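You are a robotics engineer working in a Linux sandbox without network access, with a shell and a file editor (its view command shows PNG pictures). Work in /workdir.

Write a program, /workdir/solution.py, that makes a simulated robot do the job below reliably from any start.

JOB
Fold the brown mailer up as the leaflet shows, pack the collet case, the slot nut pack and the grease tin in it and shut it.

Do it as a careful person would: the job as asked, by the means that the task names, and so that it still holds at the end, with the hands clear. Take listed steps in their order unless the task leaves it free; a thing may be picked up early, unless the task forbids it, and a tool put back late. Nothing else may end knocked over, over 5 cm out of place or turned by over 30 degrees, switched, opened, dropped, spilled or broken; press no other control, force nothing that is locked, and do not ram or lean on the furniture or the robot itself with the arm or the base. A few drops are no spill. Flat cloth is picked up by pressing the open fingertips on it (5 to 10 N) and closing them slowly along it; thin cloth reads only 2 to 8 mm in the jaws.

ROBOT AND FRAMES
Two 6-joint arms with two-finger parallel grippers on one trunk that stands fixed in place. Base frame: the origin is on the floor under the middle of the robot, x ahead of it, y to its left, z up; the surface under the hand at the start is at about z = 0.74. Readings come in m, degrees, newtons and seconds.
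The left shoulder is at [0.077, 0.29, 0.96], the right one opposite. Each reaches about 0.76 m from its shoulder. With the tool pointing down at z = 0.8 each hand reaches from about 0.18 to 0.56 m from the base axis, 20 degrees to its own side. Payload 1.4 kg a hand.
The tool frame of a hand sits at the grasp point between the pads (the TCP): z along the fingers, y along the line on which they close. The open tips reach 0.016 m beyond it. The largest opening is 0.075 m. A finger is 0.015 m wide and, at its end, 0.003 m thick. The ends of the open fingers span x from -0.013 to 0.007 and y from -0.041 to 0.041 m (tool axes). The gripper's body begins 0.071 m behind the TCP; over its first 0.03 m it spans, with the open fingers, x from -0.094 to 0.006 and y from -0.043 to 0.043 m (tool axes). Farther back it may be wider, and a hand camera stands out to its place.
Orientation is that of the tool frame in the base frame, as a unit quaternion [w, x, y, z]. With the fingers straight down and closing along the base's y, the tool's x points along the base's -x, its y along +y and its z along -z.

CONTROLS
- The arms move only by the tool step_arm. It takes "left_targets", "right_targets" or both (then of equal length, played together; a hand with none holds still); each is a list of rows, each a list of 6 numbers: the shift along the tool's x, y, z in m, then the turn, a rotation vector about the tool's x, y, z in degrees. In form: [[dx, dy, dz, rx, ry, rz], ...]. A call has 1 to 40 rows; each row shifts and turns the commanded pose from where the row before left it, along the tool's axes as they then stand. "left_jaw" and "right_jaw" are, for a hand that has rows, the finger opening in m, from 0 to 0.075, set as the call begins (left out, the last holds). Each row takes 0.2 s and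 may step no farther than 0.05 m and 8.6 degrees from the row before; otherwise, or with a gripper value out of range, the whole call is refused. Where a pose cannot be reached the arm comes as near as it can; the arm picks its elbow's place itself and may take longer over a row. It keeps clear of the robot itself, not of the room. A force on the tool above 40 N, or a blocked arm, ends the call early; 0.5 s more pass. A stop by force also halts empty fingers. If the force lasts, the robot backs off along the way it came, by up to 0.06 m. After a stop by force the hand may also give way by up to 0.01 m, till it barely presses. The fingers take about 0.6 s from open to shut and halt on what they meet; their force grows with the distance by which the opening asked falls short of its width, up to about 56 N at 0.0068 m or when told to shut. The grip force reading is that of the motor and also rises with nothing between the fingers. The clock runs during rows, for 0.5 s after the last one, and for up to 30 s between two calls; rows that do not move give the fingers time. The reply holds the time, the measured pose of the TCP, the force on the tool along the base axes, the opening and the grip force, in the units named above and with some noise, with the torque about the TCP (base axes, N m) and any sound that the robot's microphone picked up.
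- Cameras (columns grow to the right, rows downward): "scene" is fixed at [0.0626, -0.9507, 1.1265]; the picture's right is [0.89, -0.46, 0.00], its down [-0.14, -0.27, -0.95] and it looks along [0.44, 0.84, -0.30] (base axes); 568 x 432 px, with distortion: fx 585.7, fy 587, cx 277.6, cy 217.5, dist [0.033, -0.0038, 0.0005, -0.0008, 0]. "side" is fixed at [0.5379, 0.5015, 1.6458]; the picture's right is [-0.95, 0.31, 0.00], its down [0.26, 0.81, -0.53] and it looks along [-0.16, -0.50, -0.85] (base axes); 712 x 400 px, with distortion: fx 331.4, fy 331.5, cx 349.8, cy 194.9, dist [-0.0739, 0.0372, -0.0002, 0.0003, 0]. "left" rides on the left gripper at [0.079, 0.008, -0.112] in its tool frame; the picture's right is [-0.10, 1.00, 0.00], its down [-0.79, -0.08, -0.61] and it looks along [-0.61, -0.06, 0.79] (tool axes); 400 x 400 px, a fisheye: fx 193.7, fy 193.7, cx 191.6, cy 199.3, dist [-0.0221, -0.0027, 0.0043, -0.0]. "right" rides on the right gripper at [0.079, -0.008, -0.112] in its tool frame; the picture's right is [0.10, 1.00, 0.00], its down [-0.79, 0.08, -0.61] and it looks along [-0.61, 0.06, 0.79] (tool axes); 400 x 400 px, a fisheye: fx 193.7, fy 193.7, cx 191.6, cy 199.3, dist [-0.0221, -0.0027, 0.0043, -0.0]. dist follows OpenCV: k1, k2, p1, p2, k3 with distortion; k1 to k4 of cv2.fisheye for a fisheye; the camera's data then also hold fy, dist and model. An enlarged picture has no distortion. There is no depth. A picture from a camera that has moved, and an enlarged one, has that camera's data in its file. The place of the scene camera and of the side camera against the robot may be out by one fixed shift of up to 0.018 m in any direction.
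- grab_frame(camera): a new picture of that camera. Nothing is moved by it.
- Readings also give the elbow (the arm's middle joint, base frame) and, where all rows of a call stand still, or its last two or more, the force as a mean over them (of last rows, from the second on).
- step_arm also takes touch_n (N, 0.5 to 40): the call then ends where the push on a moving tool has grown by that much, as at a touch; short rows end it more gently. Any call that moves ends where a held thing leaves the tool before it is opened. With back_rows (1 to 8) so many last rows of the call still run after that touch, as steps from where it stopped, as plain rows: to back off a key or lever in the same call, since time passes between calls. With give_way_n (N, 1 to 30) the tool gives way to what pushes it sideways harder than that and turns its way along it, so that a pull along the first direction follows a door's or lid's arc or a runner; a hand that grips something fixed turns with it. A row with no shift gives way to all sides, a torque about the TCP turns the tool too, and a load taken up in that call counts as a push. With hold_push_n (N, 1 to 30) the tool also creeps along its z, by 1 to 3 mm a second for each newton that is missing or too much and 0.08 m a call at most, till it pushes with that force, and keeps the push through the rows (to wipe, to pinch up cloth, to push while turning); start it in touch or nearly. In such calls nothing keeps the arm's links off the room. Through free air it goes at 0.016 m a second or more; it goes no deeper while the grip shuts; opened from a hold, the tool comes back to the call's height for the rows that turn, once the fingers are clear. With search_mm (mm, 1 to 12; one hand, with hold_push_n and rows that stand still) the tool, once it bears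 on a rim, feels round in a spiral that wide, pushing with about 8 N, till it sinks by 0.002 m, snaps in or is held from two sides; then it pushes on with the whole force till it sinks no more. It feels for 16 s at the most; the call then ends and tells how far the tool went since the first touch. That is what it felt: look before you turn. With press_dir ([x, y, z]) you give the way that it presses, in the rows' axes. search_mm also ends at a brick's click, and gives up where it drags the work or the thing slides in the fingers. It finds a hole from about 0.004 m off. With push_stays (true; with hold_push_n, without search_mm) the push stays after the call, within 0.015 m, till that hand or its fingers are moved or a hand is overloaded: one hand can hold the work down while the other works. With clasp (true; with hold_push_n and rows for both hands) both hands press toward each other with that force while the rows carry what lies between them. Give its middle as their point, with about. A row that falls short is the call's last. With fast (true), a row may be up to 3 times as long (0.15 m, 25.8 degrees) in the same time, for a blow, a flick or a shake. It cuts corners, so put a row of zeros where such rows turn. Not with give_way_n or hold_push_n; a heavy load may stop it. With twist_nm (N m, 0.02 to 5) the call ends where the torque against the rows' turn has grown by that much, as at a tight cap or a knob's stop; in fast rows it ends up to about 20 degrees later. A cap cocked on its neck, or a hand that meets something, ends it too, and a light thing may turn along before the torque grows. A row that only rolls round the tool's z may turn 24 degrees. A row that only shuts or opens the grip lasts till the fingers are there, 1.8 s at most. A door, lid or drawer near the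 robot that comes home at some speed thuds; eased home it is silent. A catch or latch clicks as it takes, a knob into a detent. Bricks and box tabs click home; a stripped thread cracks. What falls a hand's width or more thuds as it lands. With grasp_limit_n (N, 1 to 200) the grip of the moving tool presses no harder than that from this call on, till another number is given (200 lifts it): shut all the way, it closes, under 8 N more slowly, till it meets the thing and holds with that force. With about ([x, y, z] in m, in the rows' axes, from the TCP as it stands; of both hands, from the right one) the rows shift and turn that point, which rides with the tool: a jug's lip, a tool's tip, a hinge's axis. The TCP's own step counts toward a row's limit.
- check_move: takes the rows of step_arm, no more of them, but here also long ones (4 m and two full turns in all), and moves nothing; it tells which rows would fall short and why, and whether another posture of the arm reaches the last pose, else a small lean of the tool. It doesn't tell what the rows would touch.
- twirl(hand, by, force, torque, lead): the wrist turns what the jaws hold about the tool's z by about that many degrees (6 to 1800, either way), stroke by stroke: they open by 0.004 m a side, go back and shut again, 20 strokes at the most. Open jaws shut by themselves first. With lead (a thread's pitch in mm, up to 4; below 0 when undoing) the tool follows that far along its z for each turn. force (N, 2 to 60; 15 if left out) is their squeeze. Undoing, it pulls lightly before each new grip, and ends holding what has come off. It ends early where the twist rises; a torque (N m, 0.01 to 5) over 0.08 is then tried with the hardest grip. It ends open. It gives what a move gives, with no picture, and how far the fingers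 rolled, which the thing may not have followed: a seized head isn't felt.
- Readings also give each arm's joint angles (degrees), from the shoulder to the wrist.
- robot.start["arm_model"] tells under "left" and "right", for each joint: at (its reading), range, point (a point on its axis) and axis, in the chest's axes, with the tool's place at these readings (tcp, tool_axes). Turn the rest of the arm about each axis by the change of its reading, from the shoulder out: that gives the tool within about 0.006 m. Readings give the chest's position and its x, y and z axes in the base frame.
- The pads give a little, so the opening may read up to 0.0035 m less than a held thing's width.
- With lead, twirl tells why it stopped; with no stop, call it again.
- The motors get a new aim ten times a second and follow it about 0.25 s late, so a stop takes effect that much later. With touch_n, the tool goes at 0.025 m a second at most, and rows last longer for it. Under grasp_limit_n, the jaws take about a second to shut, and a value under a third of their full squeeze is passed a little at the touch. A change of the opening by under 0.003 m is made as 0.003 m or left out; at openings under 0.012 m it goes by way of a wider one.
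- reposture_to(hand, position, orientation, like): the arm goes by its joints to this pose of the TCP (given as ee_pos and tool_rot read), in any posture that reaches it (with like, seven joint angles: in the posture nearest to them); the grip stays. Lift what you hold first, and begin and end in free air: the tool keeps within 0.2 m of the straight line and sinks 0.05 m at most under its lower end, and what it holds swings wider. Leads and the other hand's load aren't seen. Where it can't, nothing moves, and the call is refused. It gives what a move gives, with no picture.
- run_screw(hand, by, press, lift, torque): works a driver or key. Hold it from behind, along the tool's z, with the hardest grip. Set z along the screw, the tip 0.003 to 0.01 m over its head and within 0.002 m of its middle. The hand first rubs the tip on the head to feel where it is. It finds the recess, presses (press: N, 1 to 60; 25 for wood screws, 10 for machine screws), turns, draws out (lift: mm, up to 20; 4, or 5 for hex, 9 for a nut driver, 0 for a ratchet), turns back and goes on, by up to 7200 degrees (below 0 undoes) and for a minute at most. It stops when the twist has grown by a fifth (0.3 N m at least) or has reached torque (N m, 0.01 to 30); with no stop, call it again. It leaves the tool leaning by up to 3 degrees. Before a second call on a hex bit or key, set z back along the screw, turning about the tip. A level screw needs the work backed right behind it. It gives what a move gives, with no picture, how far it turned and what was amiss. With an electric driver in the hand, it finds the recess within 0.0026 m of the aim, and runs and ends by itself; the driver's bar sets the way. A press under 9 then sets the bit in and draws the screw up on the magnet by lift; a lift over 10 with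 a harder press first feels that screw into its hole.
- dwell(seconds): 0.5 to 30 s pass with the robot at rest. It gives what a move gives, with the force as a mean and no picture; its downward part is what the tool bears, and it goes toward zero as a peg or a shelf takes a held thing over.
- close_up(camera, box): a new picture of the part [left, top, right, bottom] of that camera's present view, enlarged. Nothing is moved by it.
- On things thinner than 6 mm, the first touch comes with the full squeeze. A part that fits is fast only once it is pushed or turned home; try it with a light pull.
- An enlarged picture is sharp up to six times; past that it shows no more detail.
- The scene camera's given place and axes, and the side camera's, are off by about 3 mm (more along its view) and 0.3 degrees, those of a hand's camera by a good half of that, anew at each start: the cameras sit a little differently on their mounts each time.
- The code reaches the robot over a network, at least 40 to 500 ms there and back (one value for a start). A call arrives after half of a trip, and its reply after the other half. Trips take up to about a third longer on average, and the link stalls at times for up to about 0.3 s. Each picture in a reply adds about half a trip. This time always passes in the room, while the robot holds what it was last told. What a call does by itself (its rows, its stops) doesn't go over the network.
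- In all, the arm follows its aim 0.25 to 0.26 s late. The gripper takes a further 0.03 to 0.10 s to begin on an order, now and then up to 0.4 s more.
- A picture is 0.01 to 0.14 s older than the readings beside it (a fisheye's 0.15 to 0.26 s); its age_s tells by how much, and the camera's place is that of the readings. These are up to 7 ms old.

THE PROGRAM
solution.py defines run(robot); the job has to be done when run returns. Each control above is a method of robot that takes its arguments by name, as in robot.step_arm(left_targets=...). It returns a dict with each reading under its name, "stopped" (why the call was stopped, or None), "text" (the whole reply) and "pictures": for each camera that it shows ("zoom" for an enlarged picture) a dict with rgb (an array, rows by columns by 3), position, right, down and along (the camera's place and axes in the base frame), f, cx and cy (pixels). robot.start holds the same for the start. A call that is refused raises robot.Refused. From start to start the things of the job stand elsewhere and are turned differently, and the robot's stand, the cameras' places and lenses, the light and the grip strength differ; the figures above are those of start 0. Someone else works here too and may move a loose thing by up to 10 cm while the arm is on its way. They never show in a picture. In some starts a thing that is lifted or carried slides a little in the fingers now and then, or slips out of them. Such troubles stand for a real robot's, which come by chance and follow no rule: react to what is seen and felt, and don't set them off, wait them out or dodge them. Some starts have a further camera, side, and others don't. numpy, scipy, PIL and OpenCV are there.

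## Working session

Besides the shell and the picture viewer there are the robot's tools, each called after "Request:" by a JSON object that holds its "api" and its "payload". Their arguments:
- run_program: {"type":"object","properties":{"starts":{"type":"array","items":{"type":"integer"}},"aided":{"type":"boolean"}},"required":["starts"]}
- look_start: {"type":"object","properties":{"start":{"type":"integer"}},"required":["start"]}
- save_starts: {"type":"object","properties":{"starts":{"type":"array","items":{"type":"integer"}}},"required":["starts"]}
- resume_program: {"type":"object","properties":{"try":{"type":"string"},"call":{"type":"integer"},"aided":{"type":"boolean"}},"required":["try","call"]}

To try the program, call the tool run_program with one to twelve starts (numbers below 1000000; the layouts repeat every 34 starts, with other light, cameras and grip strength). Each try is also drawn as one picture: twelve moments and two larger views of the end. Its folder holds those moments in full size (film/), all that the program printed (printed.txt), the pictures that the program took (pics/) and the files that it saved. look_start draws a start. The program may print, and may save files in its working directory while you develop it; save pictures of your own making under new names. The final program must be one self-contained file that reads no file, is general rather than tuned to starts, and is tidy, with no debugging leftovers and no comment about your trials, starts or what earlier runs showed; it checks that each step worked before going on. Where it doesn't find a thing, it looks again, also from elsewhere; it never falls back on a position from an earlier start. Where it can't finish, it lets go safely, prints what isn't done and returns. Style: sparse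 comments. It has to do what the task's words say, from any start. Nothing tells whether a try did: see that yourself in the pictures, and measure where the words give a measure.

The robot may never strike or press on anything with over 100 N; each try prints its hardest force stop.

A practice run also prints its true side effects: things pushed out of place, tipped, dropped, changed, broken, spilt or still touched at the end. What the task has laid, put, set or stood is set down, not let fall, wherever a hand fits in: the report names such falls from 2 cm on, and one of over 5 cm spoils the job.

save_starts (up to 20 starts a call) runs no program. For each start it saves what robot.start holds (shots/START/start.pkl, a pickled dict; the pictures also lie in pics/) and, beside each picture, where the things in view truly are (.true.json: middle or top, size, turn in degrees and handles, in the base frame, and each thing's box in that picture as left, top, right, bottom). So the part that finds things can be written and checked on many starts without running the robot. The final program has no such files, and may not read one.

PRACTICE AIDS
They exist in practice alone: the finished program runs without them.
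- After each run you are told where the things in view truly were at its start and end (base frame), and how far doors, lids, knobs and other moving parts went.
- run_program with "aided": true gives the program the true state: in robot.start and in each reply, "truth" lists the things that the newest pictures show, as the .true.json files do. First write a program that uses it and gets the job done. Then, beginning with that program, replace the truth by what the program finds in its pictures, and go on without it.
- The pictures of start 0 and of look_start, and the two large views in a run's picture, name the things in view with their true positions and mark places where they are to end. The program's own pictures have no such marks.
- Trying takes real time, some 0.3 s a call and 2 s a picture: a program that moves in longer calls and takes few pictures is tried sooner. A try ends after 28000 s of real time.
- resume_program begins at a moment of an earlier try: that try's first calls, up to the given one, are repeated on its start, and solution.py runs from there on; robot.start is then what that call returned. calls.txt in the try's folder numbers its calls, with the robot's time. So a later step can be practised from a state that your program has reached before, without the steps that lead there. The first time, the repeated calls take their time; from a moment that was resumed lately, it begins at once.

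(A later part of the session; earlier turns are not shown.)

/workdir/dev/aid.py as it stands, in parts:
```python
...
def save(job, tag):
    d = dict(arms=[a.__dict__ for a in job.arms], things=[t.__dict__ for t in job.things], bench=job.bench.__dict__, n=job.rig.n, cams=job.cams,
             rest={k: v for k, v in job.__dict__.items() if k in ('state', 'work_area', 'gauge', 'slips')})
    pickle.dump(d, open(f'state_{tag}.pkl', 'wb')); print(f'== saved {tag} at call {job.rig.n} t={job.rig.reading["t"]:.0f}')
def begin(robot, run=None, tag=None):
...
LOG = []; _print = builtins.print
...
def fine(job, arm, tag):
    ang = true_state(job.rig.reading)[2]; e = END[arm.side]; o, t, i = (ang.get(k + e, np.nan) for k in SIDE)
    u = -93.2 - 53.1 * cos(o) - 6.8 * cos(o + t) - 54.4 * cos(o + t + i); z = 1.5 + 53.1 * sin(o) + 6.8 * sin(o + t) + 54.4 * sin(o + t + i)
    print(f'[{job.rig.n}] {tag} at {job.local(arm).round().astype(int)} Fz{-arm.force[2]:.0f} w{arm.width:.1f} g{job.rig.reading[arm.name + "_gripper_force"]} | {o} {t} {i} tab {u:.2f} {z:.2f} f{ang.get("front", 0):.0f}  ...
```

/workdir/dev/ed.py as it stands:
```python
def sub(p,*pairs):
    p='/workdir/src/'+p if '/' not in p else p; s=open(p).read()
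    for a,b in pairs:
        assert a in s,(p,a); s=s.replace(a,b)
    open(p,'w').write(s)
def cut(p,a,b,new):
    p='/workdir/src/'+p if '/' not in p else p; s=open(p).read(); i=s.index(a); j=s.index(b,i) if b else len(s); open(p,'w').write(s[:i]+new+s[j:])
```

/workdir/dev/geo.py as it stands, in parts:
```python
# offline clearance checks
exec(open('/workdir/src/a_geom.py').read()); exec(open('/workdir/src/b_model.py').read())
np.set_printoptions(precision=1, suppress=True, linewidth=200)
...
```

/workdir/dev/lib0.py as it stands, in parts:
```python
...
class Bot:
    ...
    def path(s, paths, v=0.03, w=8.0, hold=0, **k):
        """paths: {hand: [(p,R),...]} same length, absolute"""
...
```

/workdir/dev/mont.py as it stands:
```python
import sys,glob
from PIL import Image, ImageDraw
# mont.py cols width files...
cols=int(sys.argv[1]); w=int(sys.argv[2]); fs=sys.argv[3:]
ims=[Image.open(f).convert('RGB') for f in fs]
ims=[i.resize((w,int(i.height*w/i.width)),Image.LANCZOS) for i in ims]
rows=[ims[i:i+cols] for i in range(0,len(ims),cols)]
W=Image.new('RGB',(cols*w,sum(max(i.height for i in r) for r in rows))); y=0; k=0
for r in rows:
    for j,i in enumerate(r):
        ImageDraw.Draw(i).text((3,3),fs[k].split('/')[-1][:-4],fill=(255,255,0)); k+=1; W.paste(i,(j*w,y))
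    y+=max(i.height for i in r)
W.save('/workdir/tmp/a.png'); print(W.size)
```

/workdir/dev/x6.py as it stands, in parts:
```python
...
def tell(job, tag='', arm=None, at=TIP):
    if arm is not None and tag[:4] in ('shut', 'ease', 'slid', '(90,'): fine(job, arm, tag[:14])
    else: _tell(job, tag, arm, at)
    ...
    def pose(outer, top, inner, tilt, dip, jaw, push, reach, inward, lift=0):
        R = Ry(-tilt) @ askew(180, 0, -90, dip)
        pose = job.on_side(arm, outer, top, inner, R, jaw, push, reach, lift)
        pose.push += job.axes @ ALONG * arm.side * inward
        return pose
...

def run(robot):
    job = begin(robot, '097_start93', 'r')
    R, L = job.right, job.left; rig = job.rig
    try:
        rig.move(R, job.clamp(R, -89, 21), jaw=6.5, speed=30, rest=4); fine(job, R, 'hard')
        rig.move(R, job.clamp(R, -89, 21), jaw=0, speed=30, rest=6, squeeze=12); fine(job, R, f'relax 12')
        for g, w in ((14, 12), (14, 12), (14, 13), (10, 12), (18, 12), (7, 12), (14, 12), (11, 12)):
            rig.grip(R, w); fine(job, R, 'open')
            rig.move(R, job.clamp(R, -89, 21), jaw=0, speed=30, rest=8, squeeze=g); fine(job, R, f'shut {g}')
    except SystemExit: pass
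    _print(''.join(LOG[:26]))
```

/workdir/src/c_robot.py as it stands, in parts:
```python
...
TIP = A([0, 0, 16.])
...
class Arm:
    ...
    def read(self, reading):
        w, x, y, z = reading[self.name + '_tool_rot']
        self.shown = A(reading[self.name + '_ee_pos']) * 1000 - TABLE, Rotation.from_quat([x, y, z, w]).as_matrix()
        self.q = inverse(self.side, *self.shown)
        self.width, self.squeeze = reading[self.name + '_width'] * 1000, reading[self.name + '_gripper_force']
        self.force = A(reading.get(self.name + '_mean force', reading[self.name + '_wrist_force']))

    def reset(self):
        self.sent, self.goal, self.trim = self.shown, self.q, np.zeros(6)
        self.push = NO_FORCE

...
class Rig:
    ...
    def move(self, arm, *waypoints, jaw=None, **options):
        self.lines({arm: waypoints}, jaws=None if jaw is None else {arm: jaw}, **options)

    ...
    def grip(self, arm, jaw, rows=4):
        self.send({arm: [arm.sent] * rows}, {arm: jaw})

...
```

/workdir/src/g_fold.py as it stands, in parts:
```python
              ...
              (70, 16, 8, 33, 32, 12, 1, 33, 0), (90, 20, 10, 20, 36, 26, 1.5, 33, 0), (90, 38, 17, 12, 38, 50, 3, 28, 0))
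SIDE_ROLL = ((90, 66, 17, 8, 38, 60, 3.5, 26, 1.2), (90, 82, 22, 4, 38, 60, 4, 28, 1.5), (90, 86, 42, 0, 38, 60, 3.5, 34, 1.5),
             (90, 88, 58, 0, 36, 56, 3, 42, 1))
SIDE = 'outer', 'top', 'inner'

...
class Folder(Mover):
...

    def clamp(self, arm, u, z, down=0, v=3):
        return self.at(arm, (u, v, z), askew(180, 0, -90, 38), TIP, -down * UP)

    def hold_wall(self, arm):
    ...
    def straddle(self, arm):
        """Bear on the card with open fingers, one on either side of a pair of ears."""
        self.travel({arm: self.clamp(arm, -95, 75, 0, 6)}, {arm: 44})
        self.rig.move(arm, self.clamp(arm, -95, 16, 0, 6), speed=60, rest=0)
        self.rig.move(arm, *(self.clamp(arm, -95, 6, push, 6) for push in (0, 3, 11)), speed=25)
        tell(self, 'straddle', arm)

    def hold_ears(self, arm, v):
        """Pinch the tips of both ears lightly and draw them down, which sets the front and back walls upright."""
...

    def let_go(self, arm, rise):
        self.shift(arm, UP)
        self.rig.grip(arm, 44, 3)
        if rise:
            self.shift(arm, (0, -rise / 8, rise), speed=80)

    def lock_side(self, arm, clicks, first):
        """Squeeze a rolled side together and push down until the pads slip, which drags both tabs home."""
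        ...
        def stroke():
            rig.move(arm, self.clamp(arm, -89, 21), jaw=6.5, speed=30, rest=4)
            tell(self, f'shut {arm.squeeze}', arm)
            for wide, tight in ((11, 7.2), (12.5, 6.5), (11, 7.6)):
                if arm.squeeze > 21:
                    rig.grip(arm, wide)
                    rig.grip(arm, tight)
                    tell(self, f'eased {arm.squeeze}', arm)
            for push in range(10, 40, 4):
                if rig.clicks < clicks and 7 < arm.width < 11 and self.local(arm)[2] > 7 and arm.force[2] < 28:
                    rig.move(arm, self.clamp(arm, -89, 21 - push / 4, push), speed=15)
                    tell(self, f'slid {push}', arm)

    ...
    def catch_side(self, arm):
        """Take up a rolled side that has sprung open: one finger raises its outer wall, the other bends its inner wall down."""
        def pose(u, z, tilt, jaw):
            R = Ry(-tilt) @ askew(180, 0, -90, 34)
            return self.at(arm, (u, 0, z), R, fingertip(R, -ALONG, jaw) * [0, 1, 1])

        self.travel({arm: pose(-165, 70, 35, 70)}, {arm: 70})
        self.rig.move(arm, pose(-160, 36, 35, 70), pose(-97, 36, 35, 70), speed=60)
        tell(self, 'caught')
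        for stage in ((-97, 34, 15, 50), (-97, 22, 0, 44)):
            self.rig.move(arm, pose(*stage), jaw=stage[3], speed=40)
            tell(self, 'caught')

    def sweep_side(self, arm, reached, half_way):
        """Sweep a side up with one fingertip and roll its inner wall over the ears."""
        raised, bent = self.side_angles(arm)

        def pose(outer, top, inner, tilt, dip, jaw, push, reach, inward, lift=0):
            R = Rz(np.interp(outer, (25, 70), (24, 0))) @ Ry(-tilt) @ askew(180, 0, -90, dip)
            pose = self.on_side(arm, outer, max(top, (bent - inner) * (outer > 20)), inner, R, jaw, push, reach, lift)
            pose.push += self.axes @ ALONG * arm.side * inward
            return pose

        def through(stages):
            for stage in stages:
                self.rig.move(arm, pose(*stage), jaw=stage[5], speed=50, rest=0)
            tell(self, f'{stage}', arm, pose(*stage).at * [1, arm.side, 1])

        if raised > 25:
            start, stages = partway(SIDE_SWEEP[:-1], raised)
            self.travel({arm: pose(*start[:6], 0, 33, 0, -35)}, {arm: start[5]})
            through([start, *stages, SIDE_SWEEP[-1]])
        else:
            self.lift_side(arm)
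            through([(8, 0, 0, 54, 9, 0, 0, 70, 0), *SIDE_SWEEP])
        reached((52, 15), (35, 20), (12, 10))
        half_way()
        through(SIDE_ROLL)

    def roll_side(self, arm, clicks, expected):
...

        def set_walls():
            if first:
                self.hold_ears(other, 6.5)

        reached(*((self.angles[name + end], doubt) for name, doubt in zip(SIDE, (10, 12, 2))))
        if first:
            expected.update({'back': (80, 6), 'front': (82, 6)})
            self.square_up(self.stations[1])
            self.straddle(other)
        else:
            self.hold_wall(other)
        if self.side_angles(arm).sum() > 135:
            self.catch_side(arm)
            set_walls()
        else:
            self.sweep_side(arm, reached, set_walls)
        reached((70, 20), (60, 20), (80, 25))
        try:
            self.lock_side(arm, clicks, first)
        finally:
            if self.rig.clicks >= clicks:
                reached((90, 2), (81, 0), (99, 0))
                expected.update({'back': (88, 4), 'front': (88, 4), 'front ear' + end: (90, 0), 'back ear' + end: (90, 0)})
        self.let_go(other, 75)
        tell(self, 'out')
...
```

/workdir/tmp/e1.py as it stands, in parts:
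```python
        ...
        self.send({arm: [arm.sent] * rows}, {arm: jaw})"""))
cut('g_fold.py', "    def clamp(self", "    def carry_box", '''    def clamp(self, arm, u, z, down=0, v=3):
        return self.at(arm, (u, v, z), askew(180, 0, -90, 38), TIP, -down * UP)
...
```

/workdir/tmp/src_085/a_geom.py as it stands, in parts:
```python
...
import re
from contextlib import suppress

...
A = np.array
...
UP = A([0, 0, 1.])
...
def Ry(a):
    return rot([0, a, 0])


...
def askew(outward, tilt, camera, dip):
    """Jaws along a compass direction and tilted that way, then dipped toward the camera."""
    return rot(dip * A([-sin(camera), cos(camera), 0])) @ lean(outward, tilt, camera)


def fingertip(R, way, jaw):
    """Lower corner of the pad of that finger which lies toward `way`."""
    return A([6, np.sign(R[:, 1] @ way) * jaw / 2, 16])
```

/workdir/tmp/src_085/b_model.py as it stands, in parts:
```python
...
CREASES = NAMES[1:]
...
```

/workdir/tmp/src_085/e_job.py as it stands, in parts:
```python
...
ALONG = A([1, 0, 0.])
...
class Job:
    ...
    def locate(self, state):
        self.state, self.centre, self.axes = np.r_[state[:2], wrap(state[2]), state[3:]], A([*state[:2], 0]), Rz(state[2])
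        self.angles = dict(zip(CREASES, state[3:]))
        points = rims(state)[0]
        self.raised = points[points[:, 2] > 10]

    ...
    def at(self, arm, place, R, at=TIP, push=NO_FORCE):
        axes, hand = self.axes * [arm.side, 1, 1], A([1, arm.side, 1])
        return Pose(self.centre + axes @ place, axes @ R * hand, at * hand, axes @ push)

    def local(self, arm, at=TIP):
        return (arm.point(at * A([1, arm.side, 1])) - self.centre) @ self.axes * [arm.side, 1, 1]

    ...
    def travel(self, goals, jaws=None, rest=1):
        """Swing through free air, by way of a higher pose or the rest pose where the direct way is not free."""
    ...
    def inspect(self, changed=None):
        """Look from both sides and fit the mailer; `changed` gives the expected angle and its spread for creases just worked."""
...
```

Request:
{"api": "resume_program", "payload": {"try": "097_start93", "call": 254, "aided": true}}

```text
start 93: the program ran to its end; ended at 639 s after 18 calls; force stops 0; side effects: mailer is still touched; mailer left front ear is still touched; mailer left back ear is still touched; mailer right side is still touched; mailer right inner is still touched; picture: runs/099_start93/film.png
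truly, at the start (base frame, m): brown mailer middle [0.367, -0.035, 0.741], turned -25.0 degrees; collet case middle [0.222, -0.348, 0.75], turned -17.0 degrees; brown mailer inside top [0.369, -0.031, 0.743], turned -25.0 degrees; slot nut pack middle [0.253, -0.206, 0.751], turned -170.0 degrees; grease tin middle [0.238, 0.28, 0.749], turned -63.0 degrees; brown mailer front wall middle [0.333, -0.107, 0.741], turned to 0.0 degrees (shut 90.0, open 0.0); brown mailer right front ear middle [0.436, -0.155, 0.741], turned to -0.0 degrees (shut 90.0, open 0.0); brown mailer left outer wall middle [0.259, 0.017, 0.741], turned to -0.0 degrees (shut 90.0, open 0.0); brown mailer left wall top middle [0.232, 0.029, 0.741], turned to 0.0 degrees (shut 90.0, open 0.0); brown mailer left back ear middle [0.299, 0.085, 0.741], turned to 0.0 degrees (shut 90.0, open 0.0); brown mailer left inner wall middle [0.206, 0.042, 0.741], turned to 0.0 degrees (shut 90.0, open 0.0); brown mailer left front ear middle [0.231, -0.058, 0.741], turned to -0.0 degrees (shut 90.0, open 0.0); brown mailer back wall middle [0.402, 0.038, 0.741], turned to -0.0 degrees (shut 90.0, open 0.0); brown mailer left lid wing middle [0.345, 0.154, 0.741], turned to 0.0 degrees (shut 90.0, open 0.0); brown mailer right outer wall middle [0.476, -0.086, 0.741], turned to -0.0 degrees (shut 90.0, open 0.0); brown mailer right wall top middle [0.503, -0.099, 0.741], turned to 0.0 degrees (shut 90.0, open 0.0)
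truly, at the end (base frame, m): brown mailer middle [0.379, 0.082, 0.742], turned -91.0 degrees; collet case middle [0.222, -0.348, 0.75], turned -17.0 degrees; slot nut pack middle [0.253, -0.206, 0.751], turned -170.0 degrees; grease tin middle [0.238, 0.28, 0.749], turned -63.0 degrees; brown mailer right inner wall middle [0.378, -0.004, 0.771], turned to 109.3 degrees (shut 90.0, open 0.0); brown mailer right outer wall middle [0.377, -0.011, 0.768], turned to 89.9 degrees (shut 90.0, open 0.0); brown mailer right wall top middle [0.377, -0.008, 0.796], turned to 69.3 degrees (shut 90.0, open 0.0); brown mailer right front ear middle [0.348, -0.008, 0.766], turned to 89.5 degrees (shut 90.0, open 0.0); brown mailer left front ear middle [0.351, 0.172, 0.766], turned to 90.2 degrees (shut 90.0, open 0.0); brown mailer left outer wall middle [0.381, 0.202, 0.742], turned to 0.1 degrees (shut 90.0, open 0.0); brown mailer left back ear middle [0.411, 0.171, 0.766], turned to 90.3 degrees (shut 90.0, open 0.0); brown mailer right back ear middle [0.407, -0.009, 0.766], turned to 89.5 degrees (shut 90.0, open 0.0); brown mailer left wall top middle [0.382, 0.232, 0.742], turned to 0.0 degrees (shut 90.0, open 0.0); brown mailer left inner wall middle [0.382, 0.261, 0.742], turned to -0.0 degrees (shut 90.0, open 0.0); brown mailer right lid wing middle [0.429, -0.02, 0.848], turned to -1.4 degrees (shut 90.0, open 0.0); brown mailer front wall middle [0.326, 0.083, 0.768], turned to 91.5 degrees (shut 90.0, open 0.0)
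truly, parts that move: brown mailer front wall turns from 90 (shut) to 0 (open) degrees: 0 at the start, 0 to 91.5 on the way, 91.5 at the end; brown mailer right front ear turns from 90 (shut) to 0 (open) degrees: -0 at the start, -0 to 90 on the way, 89.5 at the end; brown mailer left outer wall turns from 90 (shut) to 0 (open) degrees: -0 at the start, -0 to 0.1 on the way, 0.1 at the end; brown mailer left wall top turns from 90 (shut) to 0 (open) degrees: 0 at the start, 0 to 0.1 on the way, 0 at the end; brown mailer left back ear turns from 90 (shut) to 0 (open) degrees: 0 at the start, 0 to 90.9 on the way, 90.3 at the end; brown mailer left inner wall turns from 90 (shut) to 0 (open) degrees: 0 at the start, 0 to 0 on the way, -0 at the end; brown mailer left front ear turns from 90 (shut) to 0 (open) degrees: -0 at the start, -0 to 90.8 on the way, 90.2 at the end; brown mailer back wall turns from 90 (shut) to 0 (open) degrees: -0 at the start, -0 to -0 on the way, -0 at the end
[255] hard at [-85   5  23] Fz1 w8.6 g36.6 | 90.0 69.3 110.7 tab -86.84 2.60 f92 b92
[256] relax 12 at [-85   5  23] Fz2 w8.6 g36.3 | 90.0 69.3 110.7 tab -86.84 2.60 f92 b92
[257] open at [-85   5  22] Fz0 w11.8 g0.6 | 89.9 69.3 109.3 tab -85.51 2.63 f92 b92
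[258] shut 14 at [-85   5  22] Fz0 w9.2 g8.9 | 90.0 69.4 110.6 tab -86.83 2.59 f92 b92
[259] open at [-85   4  22] Fz1 w12.4 g1.1 | 89.9 69.4 108.8 tab -85.13 2.63 f92 b92
[260] shut 14 at [-85   4  22] Fz0 w9.0 g27.2 | 90.0 69.5 110.6 tab -86.93 2.58 f92 b92
[261] open at [-86   4  21] Fz1 w13.0 g0.4 | 89.9 69.4 108.8 tab -85.13 2.63 f92 b92
[262] shut 14 at [-85   3  21] Fz0 w9.0 g20.3 | 90.0 69.4 110.6 tab -86.83 2.59 f92 b92
[263] open at [-85   3  21] Fz1 w12.2 g0.1 | 89.9 69.3 109.1 tab -85.32 2.64 f92 b92
[264] shut 10 at [-85   3  21] Fz0 w9.9 g8.9 | 89.9 69.3 109.4 tab -85.61 2.63 f92 b92
[265] open at [-85   3  21] Fz1 w12.8 g0.0 | 89.9 69.3 109.4 tab -85.61 2.63 f92 b92
[266] shut 18 at [-85   3  21] Fz0 w9.2 g14.4 | 90.0 69.5 110.5 tab -86.83 2.58 f92 b92
[267] open at [-85   3  21] Fz1 w12.4 g0.1 | 89.9 69.4 108.8 tab -85.13 2.63 f92 b92
[268] shut 7 at [-85   3  21] Fz0 w9.9 g7.4 | 89.9 69.4 109.1 tab -85.41 2.62 f92 b92
[269] open at [-86   3  21] Fz1 w13.0 g0.1 | 89.9 69.4 109.1 tab -85.41 2.62 f92 b92
[270] shut 14 at [-85   3  21] Fz0 w9.0 g23.9 | 90.0 69.4 110.6 tab -86.83 2.59 f92 b92
[271] open at [-85   3  21] Fz1 w12.2 g0.1 | 89.9 69.4 109.1 tab -85.41 2.62 f92 b92
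[272] shut 11 at [-85   3  21] Fz0 w9.9 g8.9 | 89.9 69.3 109.3 tab -85.51 2.63 f92 b92
```

```bash
cd /workdir && cp -r src tmp/src_093 && cat dev/ed.py && python3 - <<'EOF'
import sys; sys.path.insert(0,'dev')
from ed import *
sub('g_fold.py',
("""    def clamp(self, arm, u, z, down=0, v=3):
        return self.at(arm, (u, v, z), askew(180, 0, -90, 38), TIP, -down * UP)
""","""    def clamp(self, arm, u, z, down=0, v=3, ahead=0.):
        return self.at(arm, (u, v, z), askew(180, 0, -90, 38), TIP, down * A([0, ahead, -1]))
"""),
("""            for wide, tight in ((11, 7.2), (12.5, 6.5), (11, 7.6)):
                if arm.squeeze > 21:
                    rig.grip(arm, wide)
                    rig.grip(arm, tight)
""","""            for limit in (17, 14, 11, 9):
                if arm.squeeze > 21:
                    rig.grip(arm, 12.5)
                    rig.move(arm, self.clamp(arm, -89, 21), jaw=0, speed=30, rest=8, squeeze=limit)
"""),
("self.clamp(arm, -89, 21 - push / 4, push), speed=15)", "self.clamp(arm, -89, 21 - push / 4, push, ahead=.25), speed=15)"),
)
s=open('dev/x6.py').read()
s=s[:s.index('def run(robot)')]+'''
def run(robot):
    job = begin(robot, '097_start93', 'r')
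    R, L = job.right, job.left; rig = job.rig
    try:
        rig.move(R, job.clamp(R, -89, 21), jaw=6.5, speed=30, rest=4); fine(job, R, 'hard')
        rig.grip(R, 12.5)
        rig.move(R, job.clamp(R, -89, 21), jaw=0, speed=30, rest=8, squeeze=10); fine(job, R, f'shut')
        for push in range(10, 40, 4):
            if rig.clicks < 2 and 7 < R.width < 11 and job.local(R)[2] > 7 and R.force[2] < 28:
                rig.move(R, job.clamp(R, -89, 21 - push / 4, push, ahead=.25), speed=15); fine(job, R, f'slid {push} {R.sent[0].round()} {R.force}')
    except SystemExit: pass
    _print(''.join(LOG[:26]))
'''
open('dev/x6.py','w').write(s)
EOF
dev/b.sh dev/x6.py
```

```text
def sub(p,*pairs):
    p='/workdir/src/'+p if '/' not in p else p; s=open(p).read()
    for a,b in pairs:
        assert a in s,(p,a); s=s.replace(a,b)
    open(p,'w').write(s)
def cut(p,a,b,new):
    p='/workdir/src/'+p if '/' not in p else p; s=open(p).read(); i=s.index(a); j=s.index(b,i) if b else len(s); open(p,'w').write(s[:i]+new+s[j:])
ok
```

Request:
{"api": "resume_program", "payload": {"try": "097_start93", "call": 254, "aided": true}}

```text
start 93: the program ran to its end; ended at 616 s after 8 calls; force stops 0; side effects: mailer is still touched; mailer left front ear is still touched; mailer left back ear is still touched; mailer right side is still touched; mailer right inner is still touched; picture: runs/100_start93/film.png
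truly, at the start (base frame, m): brown mailer middle [0.367, -0.035, 0.741], turned -25.0 degrees; collet case middle [0.222, -0.348, 0.75], turned -17.0 degrees; brown mailer inside top [0.369, -0.031, 0.743], turned -25.0 degrees; slot nut pack middle [0.253, -0.206, 0.751], turned -170.0 degrees; grease tin middle [0.238, 0.28, 0.749], turned -63.0 degrees; brown mailer front wall middle [0.333, -0.107, 0.741], turned to 0.0 degrees (shut 90.0, open 0.0); brown mailer right front ear middle [0.436, -0.155, 0.741], turned to -0.0 degrees (shut 90.0, open 0.0); brown mailer left outer wall middle [0.259, 0.017, 0.741], turned to -0.0 degrees (shut 90.0, open 0.0); brown mailer left wall top middle [0.232, 0.029, 0.741], turned to 0.0 degrees (shut 90.0, open 0.0); brown mailer left back ear middle [0.299, 0.085, 0.741], turned to 0.0 degrees (shut 90.0, open 0.0); brown mailer left inner wall middle [0.206, 0.042, 0.741], turned to 0.0 degrees (shut 90.0, open 0.0); brown mailer left front ear middle [0.231, -0.058, 0.741], turned to -0.0 degrees (shut 90.0, open 0.0); brown mailer back wall middle [0.402, 0.038, 0.741], turned to -0.0 degrees (shut 90.0, open 0.0); brown mailer left lid wing middle [0.345, 0.154, 0.741], turned to 0.0 degrees (shut 90.0, open 0.0); brown mailer right outer wall middle [0.476, -0.086, 0.741], turned to -0.0 degrees (shut 90.0, open 0.0); brown mailer right wall top middle [0.503, -0.099, 0.741], turned to 0.0 degrees (shut 90.0, open 0.0)
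truly, at the end (base frame, m): brown mailer middle [0.379, 0.083, 0.741], turned -91.0 degrees; collet case middle [0.222, -0.348, 0.75], turned -17.0 degrees; slot nut pack middle [0.253, -0.206, 0.751], turned -170.0 degrees; grease tin middle [0.238, 0.28, 0.749], turned -63.0 degrees; brown mailer right inner wall middle [0.379, -0.004, 0.77], turned to 100.2 degrees (shut 90.0, open 0.0); brown mailer right outer wall middle [0.379, -0.011, 0.768], turned to 89.7 degrees (shut 90.0, open 0.0); brown mailer right wall top middle [0.379, -0.007, 0.795], turned to 80.2 degrees (shut 90.0, open 0.0); brown mailer left front ear middle [0.35, 0.173, 0.766], turned to 90.3 degrees (shut 90.0, open 0.0); brown mailer right front ear middle [0.349, -0.007, 0.766], turned to 89.5 degrees (shut 90.0, open 0.0); brown mailer left outer wall middle [0.381, 0.203, 0.742], turned to 0.1 degrees (shut 90.0, open 0.0); brown mailer left back ear middle [0.41, 0.172, 0.766], turned to 90.4 degrees (shut 90.0, open 0.0); brown mailer left wall top middle [0.381, 0.233, 0.742], turned to 0.0 degrees (shut 90.0, open 0.0); brown mailer left inner wall middle [0.381, 0.262, 0.742], turned to -0.0 degrees (shut 90.0, open 0.0); brown mailer right lid wing middle [0.43, -0.019, 0.848], turned to -1.4 degrees (shut 90.0, open 0.0); brown mailer front wall middle [0.326, 0.083, 0.768], turned to 91.4 degrees (shut 90.0, open 0.0); brown mailer left lid wing middle [0.431, 0.183, 0.848], turned to 2.1 degrees (shut 90.0, open 0.0)
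truly, parts that move: brown mailer front wall turns from 90 (shut) to 0 (open) degrees: 0 at the start, 0 to 91.5 on the way, 91.4 at the end; brown mailer right front ear turns from 90 (shut) to 0 (open) degrees: -0 at the start, -0 to 89.5 on the way, 89.5 at the end; brown mailer left outer wall turns from 90 (shut) to 0 (open) degrees: -0 at the start, -0 to 0.1 on the way, 0.1 at the end; brown mailer left wall top turns from 90 (shut) to 0 (open) degrees: 0 at the start, 0 to 0 on the way, 0 at the end; brown mailer left back ear turns from 90 (shut) to 0 (open) degrees: 0 at the start, 0 to 90.4 on the way, 90.4 at the end; brown mailer left inner wall turns from 90 (shut) to 0 (open) degrees: 0 at the start, 0 to 0 on the way, -0 at the end; brown mailer left front ear turns from 90 (shut) to 0 (open) degrees: -0 at the start, -0 to 90.3 on the way, 90.3 at the end; brown mailer back wall turns from 90 (shut) to 0 (open) degrees: -0 at the start, -0 to 91.5 on the way, 91.5 at the end
[255] hard at [-84   5  22] Fz1 w8.8 g21.4 | 90.0 69.8 110.3 tab -86.91 2.55 f92 b92
[257] shut at [-85   6  22] Fz0 w9.0 g23.4 | 90.0 69.9 110.2 tab -86.91 2.54 f92 b92
[258] slid 10 [356. -30.  14.] [-0.7  2.7  8.6] at [-85   4  21] Fz-9 w9.0 g23.2 | 90.0 70.0 110.1 tab -86.91 2.53 f92 b92
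[259] slid 14 [343. -44.  -8.] [-2.9  1.5 15.3] at [-85   4  21] Fz-15 w9.0 g23.0 | 90.0 70.1 109.9 tab -86.81 2.51 f92 b92
[260] slid 18 [335. -53. -18.] [-4.5  0.7 21.5] at [-85   3  20] Fz-22 w9.0 g22.8 | 90.0 70.5 109.6 tab -86.88 2.47 f92 b92
[261] slid 22 [326. -62. -28.] [-7.2  0.2 24.8] at [-86   2  17] Fz-25 w9.0 g23.7 | 89.9 71.8 108.3 tab -86.84 2.34 f92 b92
  [262] text: heard: click, click
[262] slid 26 [316. -71. -37.] [-7.2  0.6 27.7] at [-89   0  12] Fz-28 w9.0 g24.2 | 89.7 80.2 100.2 tab -86.88 1.39 f91 b92
```

```bash
cd /workdir && python3 - <<'EOF'
import sys; sys.path.insert(0,'dev')
from ed import *
sub('a_geom.py', ("from contextlib import suppress", "from contextlib import contextmanager, suppress"))
sub('g_fold.py',
("""SIDE_ROLL = ((90, 66, 17, 8, 38, 60, 3.5, 26, 1.2), (90, 82, 22, 4, 38, 60, 4, 28, 1.5), (90, 86, 42, 0, 38, 60, 3.5, 34, 1.5),
             (90, 88, 58, 0, 36, 56, 3, 42, 1))
""","""SIDE_CREASE = ((90, 66, 17, 8, 38, 60, 3.5, 26, 1.4), (90, 82, 22, 4, 38, 60, 4, 28, 1.8), (90, 80, 20, 4, 38, 60, 2, 28, 1.8))
SIDE_ROLL = ((90, 86, 42, 0, 38, 60, 3.5, 34, 1.5), (90, 88, 58, 0, 36, 56, 3, 42, 1))
"""),
("for limit in (17, 14, 11, 9):", "for limit in (17, 14, 12, 10, 9, 7.5):"),
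("""    def let_go(self, arm, rise):""", """    @contextmanager
    def walls_set(self, arm):
        \"\"\"For the first side, draw the long walls upright and leave them slack meanwhile, so that the wall top gets in between them.\"\"\"
        other, first = self.other(arm), arm is self.right
        if first:
            self.hold_ears(other, 6.5)
            free = self.local(other)[2] + .44 * other.force[2]
            self.rig.move(other, self.clamp(other, -93, free - 2, 0, 6.5), self.clamp(other, -93, free + 3, 0, 6.5), speed=25, rest=2)
            tell(self, 'slack', other)
        yield
        if first:
            self.rig.move(other, self.clamp(other, -93, 6, 3, 6.5), self.clamp(other, -93, 5, 8, 6.5), speed=25)
            tell(self, 'down', other)

    def let_go(self, arm, rise):"""),
("""        def pose(u, z, tilt, jaw):
            R = Ry(-tilt) @ askew(180, 0, -90, 34)
            return self.at(arm, (u, 0, z), R, fingertip(R, -ALONG, jaw) * [0, 1, 1])

        self.travel({arm: pose(-165, 70, 35, 70)}, {arm: 70})
        self.rig.move(arm, pose(-160, 36, 35, 70), pose(-97, 36, 35, 70), speed=60)
        tell(self, 'caught')
        for stage in ((-97, 34, 15, 50), (-97, 22, 0, 44)):
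            self.rig.move(arm, pose(*stage), jaw=stage[3], speed=40)
            tell(self, 'caught')

    def sweep_side(self, arm, reached, half_way):""", """        def pose(u, z, tilt, jaw, inward=0, down=0):
            R = Ry(-tilt) @ askew(180, 0, -90, 34)
            return self.at(arm, (u, 0, z), R, fingertip(R, -ALONG, jaw) * [0, 1, 1], A([inward, .2 * down, -down]))

        def through(*stages):
            for stage in stages:
                self.rig.move(arm, pose(*stage), jaw=stage[3], speed=40)
                tell(self, f'(90, caught {stage}', arm)

        self.travel({arm: pose(-165, 70, 35, 70)}, {arm: 70})
        through((-160, 38, 35, 70), (-96, 42, 40, 70, 2))
        with self.walls_set(arm):
            through((-96, 44, 42, 30, 2), (-96, 30, 42, 30, 2, 5), (-96, 27, 42, 30, 2, 16), (-96, 30, 42, 30, 2, 3))
        through((-96, 27, 42, 30, 2, 16), (-96, 30, 42, 30, 2), (-96, 34, 15, 44, 2), (-97, 22, 0, 44))

    def sweep_side(self, arm, reached):"""),
("""        half_way()
        through(SIDE_ROLL)
""", """        with self.walls_set(arm):
            through(SIDE_CREASE)
        through(SIDE_ROLL)
"""),
("""        def set_walls():
            if first:
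                self.hold_ears(other, 6.5)

""", ""),
("""            self.catch_side(arm)
            set_walls()
        else:
            self.sweep_side(arm, reached, set_walls)
""", """            self.catch_side(arm)
        else:
            self.sweep_side(arm, reached)
"""),
)
s=open('dev/x6.py').read()
s=s[:s.index('def run(robot)')]+'''
def run(robot):
    job = begin(robot, '093_start85', 'e'); job.rig.n = 341
    R, L = job.right, job.left; rig = job.rig
    try:
        for a in job.arms: a.reset(); a.adrift = True
        job.state[3:] = [{'front': 84, 'back': 81, 'outerR': 52, 'topR': 45, 'innerR': 65}.get(k, 80 if 'ear' in k else 0) for k in CREASES]
        job.state[:3] = 394.4, 24.4, -89.4; job.locate(job.state)
        job.inspect(); save(job, 'c')
        job.straddle(L); job.catch_side(R); job.lock_side(R, 2, True)
    except SystemExit: pass
    _print(''.join(LOG[:36]))
'''
s=s.replace("tag[:14])", "tag[:44])")
open('dev/x6.py','w').write(s)
EOF
dev/b.sh dev/x6.py
```

```text
ok
```

Request:
{"api": "resume_program", "payload": {"try": "093_start85", "call": 341, "aided": true}}

```text
start 85: the program crashed; ended at 767 s after 30 calls; force stops 0; side effects: mailer left front ear is still touched; mailer right side is still touched; mailer right inner is still touched; picture: runs/101_start85/film.png
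truly, at the start (base frame, m): brown mailer middle [0.412, 0.118, 0.741], turned -18.0 degrees; collet case middle [0.312, -0.294, 0.75], turned -72.0 degrees; brown mailer inside top [0.414, 0.122, 0.743], turned -18.0 degrees; slot nut pack middle [0.395, -0.338, 0.751], turned -36.0 degrees; grease tin middle [0.286, 0.376, 0.749], turned -42.0 degrees; brown mailer front wall middle [0.388, 0.041, 0.741], turned to 0.0 degrees (shut 90.0, open 0.0); brown mailer left outer wall middle [0.298, 0.155, 0.741], turned to -0.0 degrees (shut 90.0, open 0.0); brown mailer left wall top middle [0.27, 0.164, 0.741], turned to 0.0 degrees (shut 90.0, open 0.0); brown mailer left front ear middle [0.28, 0.077, 0.741], turned to -0.0 degrees (shut 90.0, open 0.0); brown mailer left inner wall middle [0.242, 0.173, 0.741], turned to 0.0 degrees (shut 90.0, open 0.0); brown mailer left back ear middle [0.329, 0.228, 0.741], turned to 0.0 degrees (shut 90.0, open 0.0); brown mailer right front ear middle [0.496, 0.007, 0.741], turned to -0.0 degrees (shut 90.0, open 0.0); brown mailer back wall middle [0.437, 0.194, 0.741], turned to -0.0 degrees (shut 90.0, open 0.0); brown mailer left lid wing middle [0.366, 0.302, 0.741], turned to 0.0 degrees (shut 90.0, open 0.0); brown mailer lid middle [0.462, 0.269, 0.741], turned to -0.0 degrees (shut 90.0, open 0.0); brown mailer right outer wall middle [0.526, 0.081, 0.741], turned to -0.0 degrees (shut 90.0, open 0.0)
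truly, at the end (base frame, m): brown mailer middle [0.393, 0.043, 0.742], turned -87.0 degrees; collet case middle [0.312, -0.294, 0.75], turned -72.0 degrees; brown mailer inside top [0.397, 0.043, 0.744], turned -87.0 degrees; slot nut pack middle [0.395, -0.338, 0.751], turned -36.0 degrees; grease tin middle [0.286, 0.376, 0.749], turned -42.0 degrees; brown mailer right wall top middle [0.398, -0.057, 0.798], turned to 30.2 degrees (shut 90.0, open 0.0); brown mailer right inner wall middle [0.396, -0.032, 0.793], turned to 87.9 degrees (shut 90.0, open 0.0); brown mailer right outer wall middle [0.397, -0.055, 0.769], turned to 80.8 degrees (shut 90.0, open 0.0); brown mailer left front ear middle [0.358, 0.129, 0.767], turned to 94.6 degrees (shut 90.0, open 0.0); brown mailer right front ear middle [0.367, -0.049, 0.768], turned to 88.8 degrees (shut 90.0, open 0.0); brown mailer left outer wall middle [0.387, 0.162, 0.742], turned to 0.8 degrees (shut 90.0, open 0.0); brown mailer left back ear middle [0.426, 0.139, 0.771], turned to 79.4 degrees (shut 90.0, open 0.0); brown mailer right back ear middle [0.434, -0.046, 0.772], turned to 87.3 degrees (shut 90.0, open 0.0); brown mailer left wall top middle [0.385, 0.192, 0.742], turned to 0.3 degrees (shut 90.0, open 0.0); brown mailer left inner wall middle [0.384, 0.222, 0.743], turned to 0.1 degrees (shut 90.0, open 0.0); brown mailer front wall middle [0.339, 0.04, 0.768], turned to 90.0 degrees (shut 90.0, open 0.0)
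truly, parts that move: brown mailer front wall turns from 90 (shut) to 0 (open) degrees: 0 at the start, -0.2 to 140 on the way, 90 at the end; brown mailer left outer wall turns from 90 (shut) to 0 (open) degrees: -0 at the start, -0 to 2.4 on the way, 0.8 at the end; brown mailer left wall top turns from 90 (shut) to 0 (open) degrees: 0 at the start, 0 to 0.4 on the way, 0.3 at the end; brown mailer left front ear turns from 90 (shut) to 0 (open) degrees: -0 at the start, -4.8 to 143.8 on the way, 94.6 at the end; brown mailer left inner wall turns from 90 (shut) to 0 (open) degrees: 0 at the start, -0.1 to 0.2 on the way, 0.1 at the end; brown mailer left back ear turns from 90 (shut) to 0 (open) degrees: 0 at the start, -4.6 to 135.1 on the way, 79.4 at the end; brown mailer right front ear turns from 90 (shut) to 0 (open) degrees: -0 at the start, -11 to 145.1 on the way, 88.8 at the end; brown mailer back wall turns from 90 (shut) to 0 (open) degrees: -0 at the start, -0 to 90 on the way, 80.5 at the end
Traceback (most recent call last):
  File "solution.py", line 1987, in run
    job.straddle(L); job.catch_side(R); job.lock_side(R, 2, True)
                     ~~~~~~~~~~~~~~^^^
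  File "solution.py", line 1568, in catch_side
    through((-96, 27, 42, 30, 2, 16), (-96, 30, 42, 30, 2), (-96, 34, 15, 44, 2), (-97, 22, 0, 44))
    ~~~~~~~^^^^^^^^^^^^^^^^^^^^^^^^^^^^^^^^^^^^^^^^^^^^^^^^^^^^^^^^^^^^^^^^^^^^^^^^^^^^^^^^^^^^^^^^
  File "solution.py", line 1561, in through
    self.rig.move(arm, pose(*stage), jaw=stage[3], speed=40)
    ~~~~~~~~~~~~~^^^^^^^^^^^^^^^^^^^^^^^^^^^^^^^^^^^^^^^^^^^
  File "solution.py", line 365, in move
    self.lines({arm: waypoints}, jaws=None if jaw is None else {arm: jaw}, **options)
    ~~~~~~~~~~^^^^^^^^^^^^^^^^^^^^^^^^^^^^^^^^^^^^^^^^^^^^^^^^^^^^^^^^^^^^^^^^^^^^^^^
  File "solution.py", line 362, in lines
    self.send({arm: seq + seq[-1:] * rest for arm, seq in rows.items()}, jaws, squeeze)
    ~~~~~~~~~^^^^^^^^^^^^^^^^^^^^^^^^^^^^^^^^^^^^^^^^^^^^^^^^^^^^^^^^^^^^^^^^^^^^^^^^^^
  File "solution.py", line 332, in send
    raise Trouble(reply['stopped'] or 'a pose is out of reach')
<run_path>.Trouble: stopped in row 4 (right hand): the held thing left the tool; the commanded pose is now the measured one
```

```bash
cd /workdir && cut -c1-150 runs/101_start85/log.txt; python3 dev/mont.py 3 480 runs/101_start85/film/0[89]*.png runs/101_start85/film/1*.png >/dev/null; ls runs/101_start85/film
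```

```text
[348] seen [394.2  24.1 -89.4] err [ 1.2 -6.9 -0.7] topR=34/44 innerR=73/65
== saved c at call 348 t=722
[352] straddle at [-95   2   5] F [  1   2 -16] w44.0 | 393,31 y-88.8 t0 front=84 back=80 feL=85 beL=80 wingL=-2 feR=86
[355] (90, caught (-160, 38, 35, 70) at [-132   -1   58] Fz-0 w70.0 g0.0 | 51.8 33.6 73.1 tab -75.97 69.94 f84 b81
[356] (90, caught (-96, 42, 40, 70, 2) at [-68  -1  65] Fz-1 w70.0 g0.5 | 89.6 33.5 73.0 tab -37.59 45.21 f83 b77
[363] ears at [-93   6  15] F [0 0 0] w1.6 | 393,39 y-87.8 t1 back=74 feL=96 feR=88 beR=86 outerR=80 topR=33 innerR=73
[364] ears held at [-94   6   6] F [  1  -1 -10] w1.6 | 393,40 y-87.7 t0 front=91 feR=89 outerR=79
[365] slack at [-95   6  11] F [1 0 0] w1.6 | 392,41 y-87.5 t2 back=72 beR=85 outerR=77
[366] (90, caught (-96, 44, 42, 30, 2) at [-80  -1  56] Fz-0 w30.0 g0.5 | 80.3 33.1 72.8 tab -45.36 54.21 f88 b72
[367] (90, caught (-96, 30, 42, 30, 2, 5) at [-80  -4  45] Fz-6 w30.6 g3.4 | 81.4 31.4 83.0 tab -46.16 45.46 f90 b75
[368] (90, caught (-96, 27, 42, 30, 2, 16) at [-80  -5  40] Fz-14 w31.2 g5.9 | 84.6 26.0 89.8 tab -44.82 41.77 f90 b76
[369] (90, caught (-96, 30, 42, 30, 2, 3) at [-79  -4  45] Fz-3 w30.4 g1.7 | 81.8 28.4 88.5 tab -46.90 43.00 f90 b76
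[370] down at [-96   4   6] F [  1   3 -11] w1.6 | 391,42 y-87.5 t0 back=76 beR=87 outerR=80 topR=30 innerR=88
  [371] stopped: stopped in row 4 (right hand): the held thing left the tool; the commanded pose is now the measured one
00_0s.png
01_27s.png
02_68s.png
03_94s.png
04_123s.png
05_168s.png
06_247s.png
07_313s.png
08_401s.png
09_497s.png
10_686s.png
11_767s.png
```

```bash
cd /workdir && python3 - <<'EOF'
import sys; sys.path.insert(0,'dev')
from ed import *
cut('g_fold.py', "    @contextmanager", "    def let_go", '''    def set_walls(self, arm):
        """The first side needs the other hand to hold the long walls upright."""
        if arm is self.right:
            self.hold_ears(self.left, 6.5)

    @contextmanager
    def slack(self, arm):
        """Let the long walls of the first side open a little for a while, so that the wall top gets in between them."""
        rig, other = self.rig, self.left
        if arm is self.right:
            free = self.local(other)[2] + .44 * other.force[2]
            rig.move(other, self.clamp(other, -93, free - 2, 0, 6.5), self.clamp(other, -93, free + 3, 0, 6.5), speed=25, rest=2)
            tell(self, 'slack', other)
        yield
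        if arm is self.right:
            rig.move(other, self.clamp(other, -93, 6, 3, 6.5), self.clamp(other, -93, 5, 8, 6.5), speed=25)
            tell(self, 'down', other)

''')
sub('g_fold.py', ("""        through((-160, 38, 35, 70), (-96, 42, 40, 70, 2))
        with self.walls_set(arm):
            through((-96, 44, 42, 30, 2), (-96, 30, 42, 30, 2, 5), (-96, 27, 42, 30, 2, 16), (-96, 30, 42, 30, 2, 3))
        through((-96, 27, 42, 30, 2, 16), (-96, 30, 42, 30, 2), (-96, 34, 15, 44, 2), (-97, 22, 0, 44))
""", """        through((-160, 36, 35, 70), (-97, 36, 35, 70), (-97, 34, 15, 50), (-97, 24, 0, 40))
        self.set_walls(arm)
        through((-96, 36, 25, 60, 2), (-95, 49, 42, 60, 2.5), (-95, 49, 42, 22, 2.5), (-95, 42, 42, 22, 2.5, 6))
        with self.slack(arm):
            through((-95, 36, 42, 22, 2, 16))
        through((-95, 35, 42, 22, 2, 19), (-96, 36, 35, 34, 2), (-96, 34, 15, 44, 2), (-97, 22, 0, 44))
"""),
("""        with self.walls_set(arm):
            through(SIDE_CREASE)""", """        self.set_walls(arm)
        with self.slack(arm):
            through(SIDE_CREASE)"""))
s=open('dev/x6.py').read()
s=s[:s.index('def run(robot)')]+'''
def run(robot):
    job = begin(robot, '101_start85', 'c')
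    R, L = job.right, job.left; rig = job.rig
    try:
        job.straddle(L); job.catch_side(R); job.lock_side(R, 2, True)
    except (SystemExit, Trouble): pass
    _print(''.join(LOG[:30]))
'''
open('dev/x6.py','w').write(s)
EOF
dev/b.sh dev/x6.py
```

```text
ok
```

Request:
{"api": "resume_program", "payload": {"try": "101_start85", "call": 7, "aided": true}}

```text
start 85: the program ran to its end; ended at 11 s after 1 calls; force stops 0; side effects: none; picture: runs/102_start85/film.png
truly, at the start (base frame, m): brown mailer middle [0.412, 0.118, 0.741], turned -18.0 degrees; collet case middle [0.312, -0.294, 0.75], turned -72.0 degrees; brown mailer inside top [0.414, 0.122, 0.743], turned -18.0 degrees; slot nut pack middle [0.395, -0.338, 0.751], turned -36.0 degrees; grease tin middle [0.286, 0.376, 0.749], turned -42.0 degrees; brown mailer front wall middle [0.388, 0.041, 0.741], turned to 0.0 degrees (shut 90.0, open 0.0); brown mailer left outer wall middle [0.298, 0.155, 0.741], turned to -0.0 degrees (shut 90.0, open 0.0); brown mailer left wall top middle [0.27, 0.164, 0.741], turned to 0.0 degrees (shut 90.0, open 0.0); brown mailer left front ear middle [0.28, 0.077, 0.741], turned to -0.0 degrees (shut 90.0, open 0.0); brown mailer left inner wall middle [0.242, 0.173, 0.741], turned to 0.0 degrees (shut 90.0, open 0.0); brown mailer left back ear middle [0.329, 0.228, 0.741], turned to 0.0 degrees (shut 90.0, open 0.0); brown mailer right front ear middle [0.496, 0.007, 0.741], turned to -0.0 degrees (shut 90.0, open 0.0); brown mailer back wall middle [0.437, 0.194, 0.741], turned to -0.0 degrees (shut 90.0, open 0.0); brown mailer left lid wing middle [0.366, 0.302, 0.741], turned to 0.0 degrees (shut 90.0, open 0.0); brown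 mailer lid middle [0.462, 0.269, 0.741], turned to -0.0 degrees (shut 90.0, open 0.0); brown mailer right outer wall middle [0.526, 0.081, 0.741], turned to -0.0 degrees (shut 90.0, open 0.0)
truly, at the end (base frame, m): brown mailer middle [0.412, 0.118, 0.741], turned -18.0 degrees; collet case middle [0.312, -0.294, 0.75], turned -72.0 degrees; brown mailer inside top [0.414, 0.122, 0.743], turned -18.0 degrees; slot nut pack middle [0.395, -0.338, 0.751], turned -36.0 degrees; grease tin middle [0.286, 0.376, 0.749], turned -42.0 degrees; brown mailer left inner wall middle [0.242, 0.173, 0.741], turned to 0.0 degrees (shut 90.0, open 0.0); brown mailer left wall top middle [0.27, 0.164, 0.741], turned to 0.0 degrees (shut 90.0, open 0.0); brown mailer left outer wall middle [0.298, 0.155, 0.741], turned to -0.0 degrees (shut 90.0, open 0.0); brown mailer left front ear middle [0.28, 0.077, 0.741], turned to -0.0 degrees (shut 90.0, open 0.0); brown mailer left back ear middle [0.329, 0.228, 0.741], turned to 0.0 degrees (shut 90.0, open 0.0); brown mailer left lid wing middle [0.366, 0.302, 0.741], turned to 0.0 degrees (shut 90.0, open 0.0); brown mailer front wall middle [0.388, 0.041, 0.741], turned to 0.0 degrees (shut 90.0, open 0.0); brown mailer back wall middle [0.437, 0.194, 0.741], turned to -0.0 degrees (shut 90.0, open 0.0); brown mailer lid middle [0.462, 0.269, 0.741], turned to -0.0 degrees (shut 90.0, open 0.0); leaflet middle [0.595, -0.462, 0.873], turned -89.0 degrees; brown mailer tuck flap middle [0.485, 0.341, 0.741], turned to -0.0 degrees (shut 90.0, open 0.0)
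truly, parts that move: brown mailer front wall turns from 90 (shut) to 0 (open) degrees: 0 at the start, 0 to 0 on the way, 0 at the end; brown mailer left outer wall turns from 90 (shut) to 0 (open) degrees: -0 at the start, -0 to -0 on the way, -0 at the end; brown mailer left wall top turns from 90 (shut) to 0 (open) degrees: 0 at the start, 0 to 0 on the way, 0 at the end; brown mailer left front ear turns from 90 (shut) to 0 (open) degrees: -0 at the start, -0 to -0 on the way, -0 at the end; brown mailer left inner wall turns from 90 (shut) to 0 (open) degrees: 0 at the start, 0 to 0 on the way, 0 at the end; brown mailer left back ear turns from 90 (shut) to 0 (open) degrees: 0 at the start, 0 to 0 on the way, 0 at the end; brown mailer right front ear turns from 90 (shut) to 0 (open) degrees: -0 at the start, -0 to -0 on the way, -0 at the end; brown mailer back wall turns from 90 (shut) to 0 (open) degrees: -0 at the start, -0 to -0 on the way, -0 at the end
  [349] text: left hand short: row 5 (row 5: the arm would meet the robot's body; short by 0.029 m and 4.0 degrees)
```

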